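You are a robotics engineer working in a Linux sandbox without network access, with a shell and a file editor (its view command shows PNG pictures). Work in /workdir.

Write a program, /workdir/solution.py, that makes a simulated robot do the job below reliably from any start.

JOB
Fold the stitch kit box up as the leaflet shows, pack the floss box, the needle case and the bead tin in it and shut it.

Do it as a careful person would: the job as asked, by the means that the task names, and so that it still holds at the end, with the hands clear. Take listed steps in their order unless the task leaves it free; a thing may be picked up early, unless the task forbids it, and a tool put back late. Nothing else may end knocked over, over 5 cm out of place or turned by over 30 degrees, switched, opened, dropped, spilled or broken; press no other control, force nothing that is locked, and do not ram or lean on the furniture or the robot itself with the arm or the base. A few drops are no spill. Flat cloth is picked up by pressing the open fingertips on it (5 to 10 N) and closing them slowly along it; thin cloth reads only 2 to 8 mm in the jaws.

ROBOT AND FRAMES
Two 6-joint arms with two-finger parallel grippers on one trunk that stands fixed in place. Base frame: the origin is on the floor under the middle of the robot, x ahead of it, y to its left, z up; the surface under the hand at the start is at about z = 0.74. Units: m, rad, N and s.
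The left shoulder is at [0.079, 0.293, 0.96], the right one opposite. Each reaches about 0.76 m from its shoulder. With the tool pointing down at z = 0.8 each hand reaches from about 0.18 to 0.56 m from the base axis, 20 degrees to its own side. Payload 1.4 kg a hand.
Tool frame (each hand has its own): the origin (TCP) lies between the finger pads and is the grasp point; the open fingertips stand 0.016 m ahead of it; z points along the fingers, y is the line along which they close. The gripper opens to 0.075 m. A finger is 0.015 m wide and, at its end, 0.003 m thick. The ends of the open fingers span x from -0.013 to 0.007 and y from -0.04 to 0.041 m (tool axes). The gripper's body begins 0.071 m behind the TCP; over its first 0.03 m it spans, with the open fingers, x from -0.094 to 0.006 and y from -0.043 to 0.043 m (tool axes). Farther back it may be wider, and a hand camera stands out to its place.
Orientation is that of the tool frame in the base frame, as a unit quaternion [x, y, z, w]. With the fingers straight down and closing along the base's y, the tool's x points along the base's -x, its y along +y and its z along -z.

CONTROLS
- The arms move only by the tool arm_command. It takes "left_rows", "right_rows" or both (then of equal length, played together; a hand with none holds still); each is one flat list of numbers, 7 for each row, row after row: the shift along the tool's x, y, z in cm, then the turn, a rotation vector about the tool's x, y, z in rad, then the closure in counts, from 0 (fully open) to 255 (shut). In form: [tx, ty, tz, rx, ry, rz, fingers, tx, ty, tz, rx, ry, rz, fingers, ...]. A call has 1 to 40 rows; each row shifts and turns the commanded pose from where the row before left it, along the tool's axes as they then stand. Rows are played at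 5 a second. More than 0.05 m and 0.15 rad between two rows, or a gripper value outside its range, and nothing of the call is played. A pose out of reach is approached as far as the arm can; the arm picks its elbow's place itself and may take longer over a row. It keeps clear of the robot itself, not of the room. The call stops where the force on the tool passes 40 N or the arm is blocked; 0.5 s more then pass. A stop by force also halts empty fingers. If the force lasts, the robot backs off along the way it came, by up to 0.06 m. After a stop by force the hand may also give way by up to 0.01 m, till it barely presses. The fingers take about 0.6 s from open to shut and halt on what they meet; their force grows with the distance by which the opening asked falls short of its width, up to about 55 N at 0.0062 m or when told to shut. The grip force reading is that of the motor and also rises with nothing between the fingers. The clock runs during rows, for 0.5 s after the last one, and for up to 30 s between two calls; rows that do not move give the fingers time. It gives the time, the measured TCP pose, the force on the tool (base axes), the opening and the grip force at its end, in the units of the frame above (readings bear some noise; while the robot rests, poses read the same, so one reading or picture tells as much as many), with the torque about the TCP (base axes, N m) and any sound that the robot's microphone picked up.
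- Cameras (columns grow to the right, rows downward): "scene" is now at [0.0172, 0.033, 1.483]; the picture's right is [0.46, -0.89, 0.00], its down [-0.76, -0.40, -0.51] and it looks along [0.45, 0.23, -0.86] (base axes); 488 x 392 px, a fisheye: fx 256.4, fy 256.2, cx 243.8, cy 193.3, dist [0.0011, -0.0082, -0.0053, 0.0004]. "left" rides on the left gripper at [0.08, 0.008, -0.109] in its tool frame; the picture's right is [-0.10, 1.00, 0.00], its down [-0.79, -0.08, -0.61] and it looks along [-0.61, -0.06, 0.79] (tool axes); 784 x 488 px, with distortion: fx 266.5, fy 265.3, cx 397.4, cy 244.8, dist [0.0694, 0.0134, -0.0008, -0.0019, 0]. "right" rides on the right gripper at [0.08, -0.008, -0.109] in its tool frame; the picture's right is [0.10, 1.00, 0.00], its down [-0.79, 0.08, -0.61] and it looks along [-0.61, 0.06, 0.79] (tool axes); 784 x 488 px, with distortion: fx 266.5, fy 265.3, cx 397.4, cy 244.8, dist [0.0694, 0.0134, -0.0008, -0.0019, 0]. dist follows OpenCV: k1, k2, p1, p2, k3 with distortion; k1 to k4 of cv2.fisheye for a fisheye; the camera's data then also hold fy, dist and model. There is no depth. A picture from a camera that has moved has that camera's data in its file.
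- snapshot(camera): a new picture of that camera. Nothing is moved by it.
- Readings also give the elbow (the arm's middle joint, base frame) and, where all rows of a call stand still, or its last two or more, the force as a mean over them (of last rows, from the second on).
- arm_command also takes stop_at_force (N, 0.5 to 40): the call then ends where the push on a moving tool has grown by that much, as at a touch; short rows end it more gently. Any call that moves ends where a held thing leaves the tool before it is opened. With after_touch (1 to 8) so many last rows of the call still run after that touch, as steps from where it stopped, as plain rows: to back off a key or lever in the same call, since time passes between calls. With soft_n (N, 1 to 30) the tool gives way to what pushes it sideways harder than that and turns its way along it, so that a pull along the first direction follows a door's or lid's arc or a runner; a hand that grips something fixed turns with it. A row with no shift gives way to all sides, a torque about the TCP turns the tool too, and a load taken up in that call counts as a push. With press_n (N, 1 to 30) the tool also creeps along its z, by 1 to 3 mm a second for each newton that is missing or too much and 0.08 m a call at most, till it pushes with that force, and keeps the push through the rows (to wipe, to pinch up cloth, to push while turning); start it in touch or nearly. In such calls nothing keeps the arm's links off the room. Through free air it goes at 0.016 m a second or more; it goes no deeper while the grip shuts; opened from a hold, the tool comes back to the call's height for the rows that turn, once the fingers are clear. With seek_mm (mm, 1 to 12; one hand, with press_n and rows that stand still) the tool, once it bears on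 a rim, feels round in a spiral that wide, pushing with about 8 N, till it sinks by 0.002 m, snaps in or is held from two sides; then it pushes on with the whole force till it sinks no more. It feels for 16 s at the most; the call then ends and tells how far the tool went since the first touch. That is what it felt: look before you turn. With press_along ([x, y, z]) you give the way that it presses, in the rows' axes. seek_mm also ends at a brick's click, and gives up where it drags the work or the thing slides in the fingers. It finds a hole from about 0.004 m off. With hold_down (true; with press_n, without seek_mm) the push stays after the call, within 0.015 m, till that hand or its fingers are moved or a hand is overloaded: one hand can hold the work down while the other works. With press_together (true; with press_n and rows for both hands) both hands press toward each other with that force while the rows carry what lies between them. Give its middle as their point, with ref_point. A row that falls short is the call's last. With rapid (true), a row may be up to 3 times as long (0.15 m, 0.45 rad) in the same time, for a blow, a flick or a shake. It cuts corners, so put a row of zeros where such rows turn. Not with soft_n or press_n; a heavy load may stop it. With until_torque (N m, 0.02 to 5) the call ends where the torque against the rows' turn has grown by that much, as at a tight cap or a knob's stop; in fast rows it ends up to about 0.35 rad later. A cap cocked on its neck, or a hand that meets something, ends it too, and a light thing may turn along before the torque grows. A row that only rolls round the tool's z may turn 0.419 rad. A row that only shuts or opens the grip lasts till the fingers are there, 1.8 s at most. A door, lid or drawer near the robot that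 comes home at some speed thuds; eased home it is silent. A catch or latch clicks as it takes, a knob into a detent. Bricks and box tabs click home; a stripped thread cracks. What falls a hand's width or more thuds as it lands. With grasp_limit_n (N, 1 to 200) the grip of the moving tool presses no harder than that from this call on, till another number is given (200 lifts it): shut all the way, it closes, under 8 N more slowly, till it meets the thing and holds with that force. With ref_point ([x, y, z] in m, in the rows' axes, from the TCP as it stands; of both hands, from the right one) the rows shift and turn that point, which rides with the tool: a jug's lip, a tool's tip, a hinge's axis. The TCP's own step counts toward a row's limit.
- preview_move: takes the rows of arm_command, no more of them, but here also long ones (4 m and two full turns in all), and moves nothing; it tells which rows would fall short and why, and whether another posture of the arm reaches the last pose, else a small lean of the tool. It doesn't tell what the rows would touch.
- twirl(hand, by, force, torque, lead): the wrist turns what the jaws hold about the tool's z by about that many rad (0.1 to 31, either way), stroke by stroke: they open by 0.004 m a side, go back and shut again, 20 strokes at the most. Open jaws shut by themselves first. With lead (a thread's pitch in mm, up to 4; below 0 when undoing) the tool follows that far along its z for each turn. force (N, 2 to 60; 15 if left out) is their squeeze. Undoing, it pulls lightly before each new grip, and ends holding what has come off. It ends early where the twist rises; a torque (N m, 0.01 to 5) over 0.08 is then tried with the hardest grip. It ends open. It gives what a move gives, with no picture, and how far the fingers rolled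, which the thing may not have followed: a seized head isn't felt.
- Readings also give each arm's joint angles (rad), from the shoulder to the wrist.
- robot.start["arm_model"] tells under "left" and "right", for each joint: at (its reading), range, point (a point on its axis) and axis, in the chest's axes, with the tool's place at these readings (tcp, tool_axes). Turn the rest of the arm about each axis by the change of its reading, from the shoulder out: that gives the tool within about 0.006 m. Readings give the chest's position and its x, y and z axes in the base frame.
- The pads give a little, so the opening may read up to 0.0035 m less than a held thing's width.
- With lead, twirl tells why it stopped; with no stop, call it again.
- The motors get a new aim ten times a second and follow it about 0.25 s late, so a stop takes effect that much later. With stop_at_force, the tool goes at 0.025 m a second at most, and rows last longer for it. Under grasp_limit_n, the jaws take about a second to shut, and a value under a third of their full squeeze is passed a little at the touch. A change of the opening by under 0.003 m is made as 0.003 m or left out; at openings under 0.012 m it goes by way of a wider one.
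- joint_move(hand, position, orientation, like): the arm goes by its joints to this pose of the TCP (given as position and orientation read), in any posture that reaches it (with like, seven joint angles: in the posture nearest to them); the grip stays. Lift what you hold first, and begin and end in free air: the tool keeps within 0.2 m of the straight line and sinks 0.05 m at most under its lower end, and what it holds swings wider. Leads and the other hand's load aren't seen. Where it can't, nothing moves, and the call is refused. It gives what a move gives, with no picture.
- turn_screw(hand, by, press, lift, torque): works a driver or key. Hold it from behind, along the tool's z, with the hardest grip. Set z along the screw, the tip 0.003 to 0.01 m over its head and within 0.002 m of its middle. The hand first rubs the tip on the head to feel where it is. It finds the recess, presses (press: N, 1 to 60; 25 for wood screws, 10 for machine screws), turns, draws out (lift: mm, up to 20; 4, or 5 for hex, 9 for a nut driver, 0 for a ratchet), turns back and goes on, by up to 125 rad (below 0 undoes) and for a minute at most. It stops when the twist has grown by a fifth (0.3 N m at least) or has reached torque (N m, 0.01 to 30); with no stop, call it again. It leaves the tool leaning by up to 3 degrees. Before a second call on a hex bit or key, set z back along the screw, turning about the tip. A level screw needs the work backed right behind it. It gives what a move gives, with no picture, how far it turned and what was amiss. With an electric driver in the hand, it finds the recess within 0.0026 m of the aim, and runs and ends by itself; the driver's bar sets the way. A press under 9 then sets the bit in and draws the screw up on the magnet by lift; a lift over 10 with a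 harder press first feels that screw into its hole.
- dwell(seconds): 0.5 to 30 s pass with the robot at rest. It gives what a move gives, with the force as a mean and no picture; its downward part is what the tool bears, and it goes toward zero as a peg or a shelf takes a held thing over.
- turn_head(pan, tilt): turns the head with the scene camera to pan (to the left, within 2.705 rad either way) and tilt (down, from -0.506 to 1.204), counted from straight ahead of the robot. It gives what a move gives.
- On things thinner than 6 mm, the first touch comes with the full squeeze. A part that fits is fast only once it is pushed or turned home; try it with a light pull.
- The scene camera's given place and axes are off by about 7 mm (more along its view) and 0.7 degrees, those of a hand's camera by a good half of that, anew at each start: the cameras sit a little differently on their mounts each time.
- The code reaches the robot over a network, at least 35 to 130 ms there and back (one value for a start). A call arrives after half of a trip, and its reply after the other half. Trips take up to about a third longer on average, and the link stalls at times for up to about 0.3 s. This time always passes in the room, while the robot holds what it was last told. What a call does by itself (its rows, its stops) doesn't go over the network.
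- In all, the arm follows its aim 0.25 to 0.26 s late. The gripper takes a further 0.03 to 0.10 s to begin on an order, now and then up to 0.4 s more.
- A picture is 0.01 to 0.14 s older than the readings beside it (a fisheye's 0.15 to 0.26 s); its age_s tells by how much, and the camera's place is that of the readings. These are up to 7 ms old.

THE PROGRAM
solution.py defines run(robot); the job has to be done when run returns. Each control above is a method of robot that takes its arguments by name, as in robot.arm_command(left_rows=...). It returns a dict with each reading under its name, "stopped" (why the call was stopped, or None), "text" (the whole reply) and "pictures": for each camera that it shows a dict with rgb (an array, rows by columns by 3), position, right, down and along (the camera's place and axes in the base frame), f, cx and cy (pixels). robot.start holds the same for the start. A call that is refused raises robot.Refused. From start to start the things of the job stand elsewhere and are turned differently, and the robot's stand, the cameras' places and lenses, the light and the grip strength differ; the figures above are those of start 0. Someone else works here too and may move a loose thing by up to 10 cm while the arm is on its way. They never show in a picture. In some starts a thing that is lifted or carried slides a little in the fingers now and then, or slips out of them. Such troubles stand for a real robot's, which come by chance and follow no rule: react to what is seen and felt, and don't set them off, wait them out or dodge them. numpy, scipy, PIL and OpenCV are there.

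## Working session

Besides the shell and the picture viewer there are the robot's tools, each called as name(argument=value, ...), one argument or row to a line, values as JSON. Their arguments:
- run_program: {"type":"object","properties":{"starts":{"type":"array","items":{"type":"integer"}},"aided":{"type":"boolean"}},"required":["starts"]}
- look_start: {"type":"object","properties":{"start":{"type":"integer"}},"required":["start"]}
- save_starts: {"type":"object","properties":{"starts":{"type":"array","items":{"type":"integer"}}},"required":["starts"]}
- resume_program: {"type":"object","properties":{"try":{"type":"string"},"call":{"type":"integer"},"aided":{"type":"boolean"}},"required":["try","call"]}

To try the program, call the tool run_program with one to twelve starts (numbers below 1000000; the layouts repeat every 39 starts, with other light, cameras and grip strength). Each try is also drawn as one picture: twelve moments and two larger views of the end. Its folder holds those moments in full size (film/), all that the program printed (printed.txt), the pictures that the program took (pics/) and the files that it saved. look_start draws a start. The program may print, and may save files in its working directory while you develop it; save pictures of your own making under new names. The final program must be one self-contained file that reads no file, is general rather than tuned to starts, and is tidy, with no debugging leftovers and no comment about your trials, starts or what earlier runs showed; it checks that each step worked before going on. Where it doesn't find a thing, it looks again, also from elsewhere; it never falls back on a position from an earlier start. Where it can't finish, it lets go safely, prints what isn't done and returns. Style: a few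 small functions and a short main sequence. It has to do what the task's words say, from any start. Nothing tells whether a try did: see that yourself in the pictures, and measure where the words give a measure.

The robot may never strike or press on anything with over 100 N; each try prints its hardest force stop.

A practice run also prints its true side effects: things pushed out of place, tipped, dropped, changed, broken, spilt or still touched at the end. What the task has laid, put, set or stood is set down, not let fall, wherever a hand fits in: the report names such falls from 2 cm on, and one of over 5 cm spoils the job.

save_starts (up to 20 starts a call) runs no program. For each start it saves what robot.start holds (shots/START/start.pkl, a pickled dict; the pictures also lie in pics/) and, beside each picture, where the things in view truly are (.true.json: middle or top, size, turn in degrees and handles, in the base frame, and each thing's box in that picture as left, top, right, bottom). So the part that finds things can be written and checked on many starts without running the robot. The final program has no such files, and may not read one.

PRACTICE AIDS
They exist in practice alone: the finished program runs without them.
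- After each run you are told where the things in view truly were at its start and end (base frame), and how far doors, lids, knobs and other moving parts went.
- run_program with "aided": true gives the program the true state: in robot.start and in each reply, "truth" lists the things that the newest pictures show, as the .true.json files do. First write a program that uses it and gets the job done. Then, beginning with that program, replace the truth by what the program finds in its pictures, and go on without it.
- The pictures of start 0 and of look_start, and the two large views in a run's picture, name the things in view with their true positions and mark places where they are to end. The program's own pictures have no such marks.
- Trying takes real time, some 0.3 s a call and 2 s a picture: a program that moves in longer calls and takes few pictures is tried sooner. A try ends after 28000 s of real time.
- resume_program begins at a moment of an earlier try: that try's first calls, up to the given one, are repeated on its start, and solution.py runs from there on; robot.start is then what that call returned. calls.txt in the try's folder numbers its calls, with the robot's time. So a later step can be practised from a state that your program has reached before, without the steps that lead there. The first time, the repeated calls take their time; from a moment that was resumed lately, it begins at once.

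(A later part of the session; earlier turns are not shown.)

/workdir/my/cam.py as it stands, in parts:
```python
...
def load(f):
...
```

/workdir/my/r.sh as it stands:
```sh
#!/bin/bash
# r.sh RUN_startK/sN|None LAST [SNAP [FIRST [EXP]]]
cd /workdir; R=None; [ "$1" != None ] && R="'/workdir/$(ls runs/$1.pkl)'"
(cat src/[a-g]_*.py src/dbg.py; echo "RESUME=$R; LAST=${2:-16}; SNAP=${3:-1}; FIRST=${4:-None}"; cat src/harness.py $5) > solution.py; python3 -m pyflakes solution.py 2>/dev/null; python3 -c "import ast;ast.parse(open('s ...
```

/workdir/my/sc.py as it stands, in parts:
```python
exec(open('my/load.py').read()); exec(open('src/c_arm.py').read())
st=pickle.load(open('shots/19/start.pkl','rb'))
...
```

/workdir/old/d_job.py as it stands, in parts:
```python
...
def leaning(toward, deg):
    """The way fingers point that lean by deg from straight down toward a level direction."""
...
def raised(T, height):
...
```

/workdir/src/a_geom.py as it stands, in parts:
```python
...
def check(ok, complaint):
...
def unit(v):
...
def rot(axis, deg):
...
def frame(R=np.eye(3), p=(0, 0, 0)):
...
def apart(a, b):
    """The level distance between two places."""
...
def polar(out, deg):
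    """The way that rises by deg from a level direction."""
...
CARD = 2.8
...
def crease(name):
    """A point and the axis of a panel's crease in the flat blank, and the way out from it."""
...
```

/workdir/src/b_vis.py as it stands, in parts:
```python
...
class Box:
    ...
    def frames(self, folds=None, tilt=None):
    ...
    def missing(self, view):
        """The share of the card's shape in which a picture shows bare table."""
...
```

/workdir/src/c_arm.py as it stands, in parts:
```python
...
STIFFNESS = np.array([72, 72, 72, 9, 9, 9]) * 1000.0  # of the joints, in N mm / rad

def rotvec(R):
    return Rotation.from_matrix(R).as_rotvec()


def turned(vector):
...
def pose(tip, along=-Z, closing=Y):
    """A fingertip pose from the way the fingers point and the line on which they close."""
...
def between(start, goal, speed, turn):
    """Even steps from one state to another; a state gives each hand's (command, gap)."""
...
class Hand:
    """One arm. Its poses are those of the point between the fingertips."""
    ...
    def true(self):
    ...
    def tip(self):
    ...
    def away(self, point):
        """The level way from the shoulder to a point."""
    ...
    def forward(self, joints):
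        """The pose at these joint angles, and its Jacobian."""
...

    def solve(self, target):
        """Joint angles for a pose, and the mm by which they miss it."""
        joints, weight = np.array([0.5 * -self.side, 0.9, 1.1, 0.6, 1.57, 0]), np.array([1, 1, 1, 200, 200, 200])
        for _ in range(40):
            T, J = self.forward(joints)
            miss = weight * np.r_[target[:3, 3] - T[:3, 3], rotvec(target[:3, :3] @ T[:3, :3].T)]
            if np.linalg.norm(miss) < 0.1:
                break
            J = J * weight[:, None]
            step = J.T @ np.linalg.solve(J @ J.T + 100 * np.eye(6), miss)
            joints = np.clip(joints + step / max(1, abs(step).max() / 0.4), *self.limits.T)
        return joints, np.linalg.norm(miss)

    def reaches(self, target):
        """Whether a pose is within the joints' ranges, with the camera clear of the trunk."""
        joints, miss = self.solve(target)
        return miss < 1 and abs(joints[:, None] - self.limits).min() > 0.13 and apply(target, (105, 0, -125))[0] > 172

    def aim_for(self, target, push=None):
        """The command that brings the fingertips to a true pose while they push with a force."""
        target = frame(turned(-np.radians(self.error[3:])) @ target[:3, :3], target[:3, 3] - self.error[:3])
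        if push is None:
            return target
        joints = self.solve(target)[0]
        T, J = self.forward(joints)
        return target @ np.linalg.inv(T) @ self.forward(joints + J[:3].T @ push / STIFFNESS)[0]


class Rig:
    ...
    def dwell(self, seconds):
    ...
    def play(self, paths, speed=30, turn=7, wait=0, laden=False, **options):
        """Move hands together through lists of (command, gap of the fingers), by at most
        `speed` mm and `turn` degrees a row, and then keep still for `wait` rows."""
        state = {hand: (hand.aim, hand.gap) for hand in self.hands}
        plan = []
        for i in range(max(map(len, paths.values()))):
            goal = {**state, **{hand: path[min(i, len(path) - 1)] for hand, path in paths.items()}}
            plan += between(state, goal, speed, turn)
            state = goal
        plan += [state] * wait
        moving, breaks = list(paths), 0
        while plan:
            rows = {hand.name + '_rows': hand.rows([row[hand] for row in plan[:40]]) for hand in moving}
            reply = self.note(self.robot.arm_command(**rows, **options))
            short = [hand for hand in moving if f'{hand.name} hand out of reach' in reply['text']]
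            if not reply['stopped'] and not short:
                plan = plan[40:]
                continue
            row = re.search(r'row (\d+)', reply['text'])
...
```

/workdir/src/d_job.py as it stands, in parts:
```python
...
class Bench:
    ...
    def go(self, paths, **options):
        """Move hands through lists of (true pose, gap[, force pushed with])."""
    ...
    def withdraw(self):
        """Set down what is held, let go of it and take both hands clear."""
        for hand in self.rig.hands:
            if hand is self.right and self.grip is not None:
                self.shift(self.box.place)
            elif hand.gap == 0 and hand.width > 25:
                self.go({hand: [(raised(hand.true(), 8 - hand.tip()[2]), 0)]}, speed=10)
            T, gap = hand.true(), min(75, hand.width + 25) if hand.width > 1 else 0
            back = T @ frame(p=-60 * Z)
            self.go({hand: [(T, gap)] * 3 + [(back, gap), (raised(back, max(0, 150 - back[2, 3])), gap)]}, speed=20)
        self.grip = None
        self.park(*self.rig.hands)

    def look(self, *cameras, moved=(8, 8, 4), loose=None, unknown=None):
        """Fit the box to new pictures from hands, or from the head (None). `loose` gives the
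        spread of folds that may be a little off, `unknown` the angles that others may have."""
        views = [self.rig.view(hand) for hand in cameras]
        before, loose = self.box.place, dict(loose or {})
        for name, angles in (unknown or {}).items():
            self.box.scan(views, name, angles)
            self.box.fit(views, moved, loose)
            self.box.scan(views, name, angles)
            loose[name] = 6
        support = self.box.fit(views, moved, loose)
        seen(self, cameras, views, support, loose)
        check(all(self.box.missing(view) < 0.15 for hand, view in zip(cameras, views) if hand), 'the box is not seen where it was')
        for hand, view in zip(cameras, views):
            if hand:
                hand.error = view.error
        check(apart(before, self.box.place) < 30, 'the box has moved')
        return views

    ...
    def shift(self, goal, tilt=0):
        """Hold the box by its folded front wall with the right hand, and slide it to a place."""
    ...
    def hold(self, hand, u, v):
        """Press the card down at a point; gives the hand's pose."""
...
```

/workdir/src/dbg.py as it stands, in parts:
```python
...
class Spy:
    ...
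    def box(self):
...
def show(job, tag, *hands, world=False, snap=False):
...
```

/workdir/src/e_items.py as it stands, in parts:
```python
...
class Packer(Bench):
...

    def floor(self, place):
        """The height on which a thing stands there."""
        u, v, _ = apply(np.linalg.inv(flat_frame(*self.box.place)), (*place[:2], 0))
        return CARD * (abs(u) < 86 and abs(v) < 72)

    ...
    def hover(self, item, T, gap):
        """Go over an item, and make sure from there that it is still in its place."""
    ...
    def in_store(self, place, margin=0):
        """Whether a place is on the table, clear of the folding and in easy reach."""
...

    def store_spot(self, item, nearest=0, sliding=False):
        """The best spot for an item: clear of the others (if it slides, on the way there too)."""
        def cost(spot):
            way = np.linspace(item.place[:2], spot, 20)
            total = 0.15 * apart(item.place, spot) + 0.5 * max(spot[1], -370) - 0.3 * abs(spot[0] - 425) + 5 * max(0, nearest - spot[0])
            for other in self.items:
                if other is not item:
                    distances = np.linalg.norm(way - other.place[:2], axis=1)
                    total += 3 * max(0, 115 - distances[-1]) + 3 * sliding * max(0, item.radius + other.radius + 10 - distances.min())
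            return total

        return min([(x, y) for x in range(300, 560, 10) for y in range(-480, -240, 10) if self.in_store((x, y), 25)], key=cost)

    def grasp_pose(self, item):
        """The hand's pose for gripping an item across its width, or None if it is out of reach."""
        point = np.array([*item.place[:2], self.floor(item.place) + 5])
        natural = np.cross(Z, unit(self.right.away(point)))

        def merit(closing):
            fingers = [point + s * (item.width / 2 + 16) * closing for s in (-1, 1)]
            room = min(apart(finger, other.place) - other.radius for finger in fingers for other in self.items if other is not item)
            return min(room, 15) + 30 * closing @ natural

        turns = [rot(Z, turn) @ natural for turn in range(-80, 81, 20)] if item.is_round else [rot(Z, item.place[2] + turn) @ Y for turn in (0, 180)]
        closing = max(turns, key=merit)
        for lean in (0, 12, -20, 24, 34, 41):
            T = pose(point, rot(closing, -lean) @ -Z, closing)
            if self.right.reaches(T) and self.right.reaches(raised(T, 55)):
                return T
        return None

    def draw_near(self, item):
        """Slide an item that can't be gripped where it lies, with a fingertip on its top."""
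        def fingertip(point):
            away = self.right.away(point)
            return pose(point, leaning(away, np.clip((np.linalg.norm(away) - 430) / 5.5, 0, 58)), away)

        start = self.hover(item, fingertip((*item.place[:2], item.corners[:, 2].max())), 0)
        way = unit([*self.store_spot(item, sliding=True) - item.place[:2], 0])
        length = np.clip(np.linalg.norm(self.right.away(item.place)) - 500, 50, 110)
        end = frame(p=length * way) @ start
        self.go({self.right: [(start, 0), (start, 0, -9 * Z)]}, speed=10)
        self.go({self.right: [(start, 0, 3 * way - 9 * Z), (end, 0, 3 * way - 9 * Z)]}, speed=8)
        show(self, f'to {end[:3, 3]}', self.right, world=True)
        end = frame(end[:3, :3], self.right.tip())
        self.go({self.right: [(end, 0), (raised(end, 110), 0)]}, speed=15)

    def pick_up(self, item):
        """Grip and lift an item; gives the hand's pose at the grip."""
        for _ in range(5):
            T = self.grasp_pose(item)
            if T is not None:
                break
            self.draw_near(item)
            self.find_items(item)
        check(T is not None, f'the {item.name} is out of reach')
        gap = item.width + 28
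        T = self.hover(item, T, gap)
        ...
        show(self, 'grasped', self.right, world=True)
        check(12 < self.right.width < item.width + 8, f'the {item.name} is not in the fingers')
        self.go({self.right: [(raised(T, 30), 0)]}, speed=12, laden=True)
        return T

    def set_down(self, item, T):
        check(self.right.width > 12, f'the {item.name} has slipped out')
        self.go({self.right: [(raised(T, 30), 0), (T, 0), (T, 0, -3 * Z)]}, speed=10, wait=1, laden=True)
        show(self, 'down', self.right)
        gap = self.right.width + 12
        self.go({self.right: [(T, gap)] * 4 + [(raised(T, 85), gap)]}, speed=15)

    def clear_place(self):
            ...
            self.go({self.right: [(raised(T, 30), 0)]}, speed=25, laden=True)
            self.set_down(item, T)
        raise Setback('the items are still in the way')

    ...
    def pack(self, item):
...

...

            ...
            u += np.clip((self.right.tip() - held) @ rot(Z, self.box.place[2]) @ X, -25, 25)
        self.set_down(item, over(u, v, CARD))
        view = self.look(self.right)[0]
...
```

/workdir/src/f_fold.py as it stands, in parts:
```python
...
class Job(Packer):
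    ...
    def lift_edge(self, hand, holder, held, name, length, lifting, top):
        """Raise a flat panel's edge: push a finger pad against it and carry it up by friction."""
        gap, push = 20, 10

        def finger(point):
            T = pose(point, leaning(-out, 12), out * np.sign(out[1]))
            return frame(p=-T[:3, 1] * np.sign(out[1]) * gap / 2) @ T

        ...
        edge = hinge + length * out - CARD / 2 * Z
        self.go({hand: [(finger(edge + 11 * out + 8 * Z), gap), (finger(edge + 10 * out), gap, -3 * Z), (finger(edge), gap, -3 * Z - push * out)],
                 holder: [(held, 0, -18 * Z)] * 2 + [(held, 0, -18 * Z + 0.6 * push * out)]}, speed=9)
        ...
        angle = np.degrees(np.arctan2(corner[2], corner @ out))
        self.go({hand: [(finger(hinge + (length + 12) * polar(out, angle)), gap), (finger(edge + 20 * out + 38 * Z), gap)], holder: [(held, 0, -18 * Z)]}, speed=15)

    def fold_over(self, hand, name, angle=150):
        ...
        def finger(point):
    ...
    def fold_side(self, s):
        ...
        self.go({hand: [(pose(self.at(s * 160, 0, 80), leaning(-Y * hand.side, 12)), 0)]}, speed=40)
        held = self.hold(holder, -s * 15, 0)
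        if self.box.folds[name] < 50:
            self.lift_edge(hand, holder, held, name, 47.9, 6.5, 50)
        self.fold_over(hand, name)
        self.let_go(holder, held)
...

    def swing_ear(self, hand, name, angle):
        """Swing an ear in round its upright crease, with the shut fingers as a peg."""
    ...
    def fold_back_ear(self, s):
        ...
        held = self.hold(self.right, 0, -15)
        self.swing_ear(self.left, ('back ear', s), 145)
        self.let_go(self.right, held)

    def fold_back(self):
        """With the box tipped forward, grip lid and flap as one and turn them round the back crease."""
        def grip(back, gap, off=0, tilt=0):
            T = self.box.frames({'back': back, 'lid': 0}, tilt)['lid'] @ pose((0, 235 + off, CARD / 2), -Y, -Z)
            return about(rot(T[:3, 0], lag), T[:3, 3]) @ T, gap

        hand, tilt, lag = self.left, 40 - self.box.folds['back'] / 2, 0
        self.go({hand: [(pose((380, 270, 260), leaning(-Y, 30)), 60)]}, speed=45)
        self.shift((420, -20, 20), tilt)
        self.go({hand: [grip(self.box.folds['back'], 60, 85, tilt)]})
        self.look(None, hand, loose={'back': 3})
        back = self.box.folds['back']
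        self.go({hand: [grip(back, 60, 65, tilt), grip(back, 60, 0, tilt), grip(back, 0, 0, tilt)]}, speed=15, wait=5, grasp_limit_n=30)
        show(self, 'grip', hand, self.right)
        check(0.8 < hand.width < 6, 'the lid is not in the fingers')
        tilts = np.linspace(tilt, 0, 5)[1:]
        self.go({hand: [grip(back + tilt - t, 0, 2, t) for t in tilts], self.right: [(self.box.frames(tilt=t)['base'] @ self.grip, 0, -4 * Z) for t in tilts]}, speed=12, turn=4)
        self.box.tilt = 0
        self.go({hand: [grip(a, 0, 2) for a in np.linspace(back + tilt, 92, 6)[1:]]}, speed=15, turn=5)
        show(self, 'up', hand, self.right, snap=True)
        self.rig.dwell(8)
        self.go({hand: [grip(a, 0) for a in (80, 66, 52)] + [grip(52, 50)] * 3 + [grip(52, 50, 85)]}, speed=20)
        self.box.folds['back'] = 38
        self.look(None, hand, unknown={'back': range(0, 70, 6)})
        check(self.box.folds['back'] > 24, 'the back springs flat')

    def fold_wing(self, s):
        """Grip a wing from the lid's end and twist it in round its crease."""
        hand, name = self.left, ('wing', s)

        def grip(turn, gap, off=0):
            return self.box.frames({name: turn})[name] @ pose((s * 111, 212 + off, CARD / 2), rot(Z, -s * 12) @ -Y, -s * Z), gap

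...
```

```bash
cd /workdir; python3 - <<'E'
def sub(p,a,b,new):
    s=open(p).read(); i=s.index(a); k=s.index(b,i); open(p,'w').write(s[:i]+new+s[k:])
def rep(p,a,b):
    s=open(p).read(); assert s.count(a)==1,(a,s.count(a)); open(p,'w').write(s.replace(a,b))
p='src/c_arm.py'
sub(p,"    def solve(self","    def reaches",'''    def solve(self, target):
        """Joint angles for a pose, and the mm by which they miss it. Its place counts most."""
        joints, weight = np.array([0.5 * -self.side, 0.9, 1.1, 0.6, 1.57, 0]), np.array([1, 1, 1, 40, 40, 40])
        low, high = self.limits.T + [[0.05], [-0.05]]
        for damping in np.maximum(3, 3000 / 2.0 ** np.arange(40)):
            T, J = self.forward(joints)
            miss = weight * np.r_[target[:3, 3] - T[:3, 3], rotvec(target[:3, :3] @ T[:3, :3].T)]
            J = J * weight[:, None]
            J[:, np.where(miss @ J < 0, joints <= low, joints >= high)] = 0
            step = np.linalg.solve(J.T @ J + damping * np.eye(6), miss @ J)
            if abs(step).max() < 2e-4:
                break
            joints = np.clip(joints + step / max(1, abs(step).max() / 0.4), low, high)
        return joints, np.linalg.norm(miss)

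    def nearest(self, target):
        """The pose itself or, where a joint would come to its end, that place with the hand leaning."""
        joints, miss = self.solve(target)
        return target if miss < 0.1 else self.forward(joints)[0]

''')
rep(p,"        return target @ np.linalg.inv(T) @ self.forward(joints + J[:3].T @ push / STIFFNESS)[0]",
"        bend = J[:3].T @ push / STIFFNESS\n        return target @ np.linalg.inv(T) @ self.forward(joints + bend / max(1, np.linalg.norm(J[:3] @ bend) / MOST_LAG))[0]")
rep(p,"\n\n\ndef rotvec","\nMOST_LAG = 112  # the arm counts as blocked when it trails its command by much more\n\n\ndef rotvec")
sub(p,"        plan = []\n","        moving, breaks",'''        plan = [state]
        for i in range(max(map(len, paths.values()))):
            goal = {**state, **{hand: path[min(i, len(path) - 1)] for hand, path in paths.items()}}
            for row in between(state, goal, speed, turn):
                plan += between(plan[-1], {**row, **{hand: (hand.nearest(row[hand][0]), row[hand][1]) for hand in paths}}, 46, 8.3)
            state = goal
        plan = plan[1:] + plan[-1:] * wait
''')
p='src/d_job.py'
rep(p,"self.box.missing(view) < 0.15","self.box.missing(view) < 0.25")
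rep(p,"""        for hand in self.rig.hands:
            if hand is self.right and self.grip is not None:
                self.shift(self.box.place)
            elif hand.gap == 0 and hand.width > 25:
                self.go({hand: [(raised(hand.true(), 8 - hand.tip()[2]), 0)]}, speed=10)
""","""        for hand in self.rig.hands:
            if hand is self.right and self.grip is not None:
                self.shift(self.box.place)
""")
rep(p,'"""Set down what is held, let go of it and take both hands clear."""','"""Set the box level, let go of it and take both hands clear."""')
p='src/e_items.py'
rep(p,'''    def floor(self''','''    picked_at = None  # the right hand's pose where it took up the item that it holds

    def withdraw(self):
        """Put back the item that is held, and take both hands clear."""
        if self.picked_at is not None and self.right.width > 12:
            self.go({self.right: [(raised(T, 65 - T[2, 3]), 0) for T in (self.right.true(), self.picked_at)]}, speed=20)
            self.set_down(self.picked_at)
        self.picked_at = None
        super().withdraw()

    def floor(self''')
sub(p,"    def store_spot","    def grasp_pose",'''    def store_spot(self, item, nearest):
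        """The best spot for an item, clear of the others, no nearer than an x."""
        def cost(spot):
            crowding = sum(max(0, 115 - apart(spot, other.place)) for other in self.items if other is not item)
            return 3 * crowding + 0.15 * apart(item.place, spot) + 0.5 * max(spot[1], -370) - 0.3 * abs(spot[0] - 425) + 5 * max(0, nearest - spot[0])

        return min([(x, y) for x in range(300, 560, 10) for y in range(-480, -240, 10) if self.in_store((x, y), 25)], key=cost)

''')
sub(p,"    def draw_near","    def pick_up",'''    def draw_near(self, item):
        """Rake an item that can't be gripped where it lies toward the shoulder, with the shut fingers."""
        distance, out = np.linalg.norm(self.right.away(item.place)), unit(self.right.away(item.place))
        depth = (item.corners @ rot(Z, item.place[2]).T @ out).max()
        for beyond in np.arange(depth + 20, 0, -5):
            T = pose((*item.place[:2], 4) + beyond * out, leaning(out, np.clip((distance + beyond - 430) / 5.5, 20, 58)), out)
            if self.right.reaches(T):
                break
        start = self.hover(item, T, 0)
        end = frame(p=-np.clip(distance - 480, 60, 130) * out) @ start
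        self.go({self.right: [(start, 0), (start, 0, -3 * Z), (end, 0, -3 * Z - 2 * out)]}, speed=10)
        show(self, f'to {end[:3, 3]}', self.right, world=True, snap=True)
        end = frame(end[:3, :3], self.right.tip() + 10 * out)
        self.go({self.right: [(end, 0), (raised(end, 110), 0)]}, speed=15)

''')
rep(p,"        self.go({self.right: [(raised(T, 30), 0)]}, speed=12, laden=True)\n","        self.picked_at = T\n        self.go({self.right: [(raised(T, 30), 0)]}, speed=12, laden=True)\n")
rep(p,"    def set_down(self, item, T):\n        check(self.right.width > 12, f'the {item.name} has slipped out')","    def set_down(self, T):\n        check(self.right.width > 12, 'the item has slipped out')")
rep(p,"        gap = self.right.width + 12\n","        gap, self.picked_at = self.right.width + 12, None\n")
rep(p,"self.set_down(item, T)","self.set_down(T)"); rep(p,"self.set_down(item, over","self.set_down(over")
p='src/f_fold.py'
rep(p,"        gap, push = 20, 10\n","        gap, push = 60, 10\n")
rep(p,"leaning(-out, 12), out * np.sign(out[1]))","leaning(-out, 4), out * np.sign(out[1]))")
rep(p,"(finger(edge + 10 * out), gap, -3 * Z), (finger(edge), gap, -3 * Z - push * out)","(finger(edge + 10 * out), gap, -5 * Z), (finger(edge), gap, -5 * Z - push * out)")
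rep(p,"        self.go({hand: [(finger(hinge + (length + 12) * polar(out, angle)), gap), (finger(edge + 20 * out + 38 * Z), gap)], holder: [(held, 0, -18 * Z)]}, speed=15)\n",
"        self.go({hand: [(finger(hinge + (length + 12) * polar(out, angle)), gap), (finger(edge + 20 * out + 45 * Z), gap)], holder: [(held, 0, -18 * Z)]}, speed=15)\n        return angle < top + 20\n")
rep(p,'carry it up by friction."""','carry it up by friction.\n        Tells whether the finger has kept its hold."""')
rep(p,"held = self.hold(holder, -s * 15, 0)","held = self.hold(holder, -s * 22, 0)")
rep(p,"""        if self.box.folds[name] < 50:
            self.lift_edge(hand, holder, held, name, 47.9, 6.5, 50)
""","""        if self.box.folds[name] < 12:
            check(self.lift_edge(hand, holder, held, name, 47.9, 6.5, 42), 'the finger slips off the side')
""")
rep(p,"self.swing_ear(self.left, ('back ear', s), 145)","self.swing_ear(self.left, ('back ear', s), 145 if s > 0 else 168)  # the fingers are broader on their far side")
sub(p,"    def fold_back(self)","    def fold_wing",'''    def fold_back(self):
        """With the box tipped forward, grip lid and flap as one and turn them round the back crease."""
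        def grip(back, gap, off=0, tilt=0):
            return self.box.frames({'back': back}, tilt)['lid'] @ pose((0, 235 + off, CARD / 2), -Y, -Z), gap

        hand, folds = self.left, self.box.folds
        if folds['lid'] > 15:  # the lid has bent instead, as an ear is in the back's way
            for s in (1, -1):
                self.fold_back_ear(s)
        tilt = max(0, 40 - folds['back'] / 2 - folds['lid'] / 2)
        self.go({hand: [(pose((380, 270, 260), leaning(-Y, 30)), 60)]}, speed=45)
        self.shift((420, -20, 20), tilt)
        self.go({hand: [grip(folds['back'], 60, 85, tilt)]})
        self.look(None, hand, loose={'back': 3})
        back = folds['back']
        self.go({hand: [grip(back, 60, 65, tilt), grip(back, 60, 0, tilt), grip(back, 0, 0, tilt)]}, speed=15, wait=5, grasp_limit_n=30)
        show(self, 'grip', hand, self.right)
        check(0.8 < hand.width < 6, 'the lid is not in the fingers')
        tilts = np.linspace(tilt, 0, 5)[1:]
        self.go({hand: [grip(back + tilt - t, 0, 2, t) for t in tilts], self.right: [(self.box.frames(tilt=t)['base'] @ self.grip, 0, -4 * Z) for t in tilts]}, speed=12, turn=4)
        self.box.tilt = 0
        self.go({hand: [grip(a, 0, 2) for a in np.linspace(back + tilt, 92 - folds['lid'] / 2, 6)[1:]]}, speed=15, turn=5)
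        show(self, 'up', hand, self.right, snap=True)
        self.rig.dwell(8)
        self.go({hand: [grip(a - folds['lid'] / 2, 0) for a in (80, 66, 52)] + [grip(52 - folds['lid'] / 2, 50, off) for off in (0, 0, 0, 85)]}, speed=20)
        folds['back'] = 38 - folds['lid'] / 2
        self.look(None, hand, unknown={'back': range(0, 70, 6)})
        self.look(None, hand, self.right, loose={'back': 20, 'lid': 20})
        check(folds['back'] > 20, 'the back springs flat')

''')
E
cat > my/t14.py <<'E'
import pickle,glob,time
for f in sorted(glob.glob('/workdir/src/[a-g]_*.py')): exec(open(f).read())
np.set_printoptions(precision=2,suppress=True)
st=pickle.load(open('/workdir/shots/5/start.pkl','rb')); h=Hand('right',st)
rng=np.random.default_rng(0); bad=0; t=time.time()
for i in range(400):
    q=np.array([rng.uniform(-.6,1.2),rng.uniform(-.1,1.7),rng.uniform(.2,2.2),rng.uniform(-1,1.45),rng.uniform(.7,2.4),rng.uniform(-1.95,1.95)]); T=h.forward(q)[0]
    if T[2,3]<-100: continue
    j,m=h.solve(T)
    if m>0.1: bad+=1; print(q,j,round(m,2))
print(bad,(time.time()-t)/400)
for p in ((435,16,65),(200,-470,260),(560,-300,10),(600,-300,60),(800,-300,5)):
    T=pose(p); N=h.nearest(T); print(p,N[:3,3],np.degrees(np.arccos(-N[2,2])).round(1))
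for d in (700,720,735,745,755): print(d,h.reaches(pose((60+d*.88,-300+d*.475,4),leaning((.88,.475,0),np.clip((d-430)/5.5,20,58)),np.array((.88,.475,0)))))
E
python3 my/t14.py | tail -32
```

```text
[ 0.55  0.39  0.28 -0.96  2.08  1.61] [-2.53 -0.43  0.15  0.57  1.02 -1.58] 20.01
[-0.46 -0.05  0.63 -0.67  2.05 -1.36] [-0.33  0.23  0.08 -0.5   2.09 -1.53] 39.49
[-0.54  1.24  1.78  1.36  0.76  1.22] [-0.56  1.14  2.89 -1.49  0.08 -2.01] 60.28
3 0.0051356726884841915
(435, 16, 65) [435.  16.  65.] 0.0
(200, -470, 260) [ 200. -470.  260.] 0.0
(560, -300, 10) [ 551.71 -300.      9.3 ] 0.4
(600, -300, 60) [ 560.97 -300.01   52.51] 3.9
(800, -300, 5) [ 760.88 -300.      8.83] 50.2
700 True
720 True
735 True
745 True
755 False
```

```bash
cd /workdir; python3 - <<'E'
def rep(p,a,b):
    s=open(p).read(); assert s.count(a)==1,(a,s.count(a)); open(p,'w').write(s.replace(a,b))
p='src/c_arm.py'
rep(p,"for damping in np.maximum(3, 3000 / 2.0 ** np.arange(40)):","for _ in range(60):")
rep(p,"damping * np.eye(6)","(100 * np.linalg.norm(miss) + 1) * np.eye(6)")
E
cat >> my/t14.py <<'E'
d=pickle.load(open('/workdir/runs/054_start19/s15.pkl','rb'))
for hd in d['hands']:
    g=Hand.__new__(Hand); g.__dict__.update(hd); print(g.name,g.read[:3,3],g.read[:3,2],g.joints,g.solve(g.read), g.limits.T)
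for p in ((435,16,65),(435,16,8),(200,-470,260),(200,-470,200),(560,-300,10),(530,-300,10)): print(p,h.solve(pose(p)))
E
python3 my/t14.py | tail -32
```

```text
[ 1.11 -0.05  0.33 -0.93  1.83 -1.09] [ 1.03  0.04  0.16 -0.82  1.89 -1.02] 0.6
1 0.010041410326957703
(435, 16, 65) [435.  16.  65.] 0.0
(200, -470, 260) [ 200. -470.  260.] 0.0
(560, -300, 10) [ 559.76 -300.      9.98] 2.2
(600, -300, 60) [ 598.68 -300.     59.74] 12.4
(800, -300, 5) [ 789.55 -300.      5.86] 58.4
700 True
720 True
735 True
745 True
755 False
left [205.35 485.62 282.71] [-0.01  0.04 -1.  ] [-0.82  0.02  1.57  1.53  1.6  -0.34] (array([-0.82, -0.03,  1.61,  1.49,  1.61, -0.34]), np.float64(1.9734823759142306)) [[-2.58 -1.54  0.03 -1.54  0.03 -2.06]
 [ 3.02  2.06  3.05  1.54  3.11  2.06]]
right [434.41   0.14 120.31] [ 0.03  0.02 -1.  ] [0.64 1.19 0.39 1.53 1.57 0.44] (array([0.64, 1.15, 0.46, 1.49, 1.57, 0.44]), np.float64(0.2633409813660659)) [[-2.58 -1.54  0.03 -1.54  0.03 -2.06]
 [ 3.02  2.06  3.05  1.54  3.11  2.06]]
(435, 16, 65) (array([0.65, 1.3 , 0.38, 1.46, 1.57, 0.65]), np.float64(0.00012638623912754178))
(435, 16, 8) (array([0.65, 1.3 , 0.62, 1.22, 1.57, 0.65]), np.float64(0.00016193437971946407))
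(200, -470, 260) (array([-0.75, -0.07,  1.75,  1.46,  1.57, -0.75]), np.float64(4.481538778531719e-05))
(200, -470, 200) (array([-0.75, -0.08,  1.99,  1.22,  1.57, -0.75]), np.float64(0.0005883073316953384))
(560, -300, 10) (array([0.  , 1.48, 0.24, 1.38, 1.57, 0.  ]), np.float64(1.5379770985550818))
(530, -300, 10) (array([0.  , 1.2 , 0.8 , 1.14, 1.57, 0.  ]), np.float64(6.494571609382079e-05))
```

```bash
cd /workdir; python3 - <<'E'
def rep(p,a,b):
    s=open(p).read(); assert s.count(a)==1,(a,s.count(a)); open(p,'w').write(s.replace(a,b))
p='src/c_arm.py'
rep(p,"        low, high = self.limits.T + [[0.05], [-0.05]]\n","        low, high = self.limits.T + [[0.07, 0.07, 0.42, 0.07, 0.07, 0.07], [-0.07] * 6]\n")
E
python3 my/t14.py | sed -n '1,14p'; python3 my/t13.py | wc -l; my/r.sh None 16 0
```

```text
[ 0.55  0.39  0.28 -0.96  2.08  1.61] [ 0.54  0.3   0.45 -1.02  2.08  1.62] 0.61
[-0.06  0.66  0.26 -0.7   1.84  0.57] [-0.07  0.55  0.45 -0.75  1.83  0.59] 1.33
[0.13 0.26 0.38 0.42 1.21 0.67] [0.13 0.22 0.45 0.37 1.21 0.67] 0.32
[1.07 1.64 0.23 1.12 2.37 1.78] [1.07 1.53 0.45 0.98 2.37 1.77] 0.41
[0.13 1.54 0.29 1.02 1.41 1.29] [0.13 1.46 0.45 0.92 1.41 1.29] 0.44
[-0.58  0.56  0.36  0.6   1.17  0.79] [-0.58  0.51  0.45  0.54  1.17  0.79] 0.36
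[-0.28  0.6   0.33  0.78  0.85 -0.41] [-0.28  0.54  0.45  0.7   0.85 -0.4 ] 0.37
[ 0.58  1.54  0.33  1.05  1.35 -0.68] [ 0.58  1.48  0.45  0.97  1.35 -0.68] 0.37
[1.01 0.95 0.28 0.74 1.67 1.27] [1.01 0.87 0.45 0.64 1.67 1.27] 0.5
[ 0.34  0.67  0.28 -0.52  2.31 -1.32] [ 0.33  0.58  0.45 -0.6   2.29 -1.3 ] 0.67
[0.61 1.27 0.42 0.53 1.4  0.45] [0.61 1.25 0.45 0.51 1.4  0.45] 0.16
[ 0.17  1.42  0.36  1.14  2.3  -0.93] [ 0.17  1.37  0.45  1.09  2.3  -0.94] 0.28
[-0.39  1.1   0.21 -0.55  1.42 -0.47] [-0.39  0.97  0.45 -0.63  1.42 -0.48] 2.07
[-0.11  1.59  0.25 -0.55  1.11  0.91] [-0.1   1.48  0.45 -0.64  1.14  0.89] 0.94
7
```

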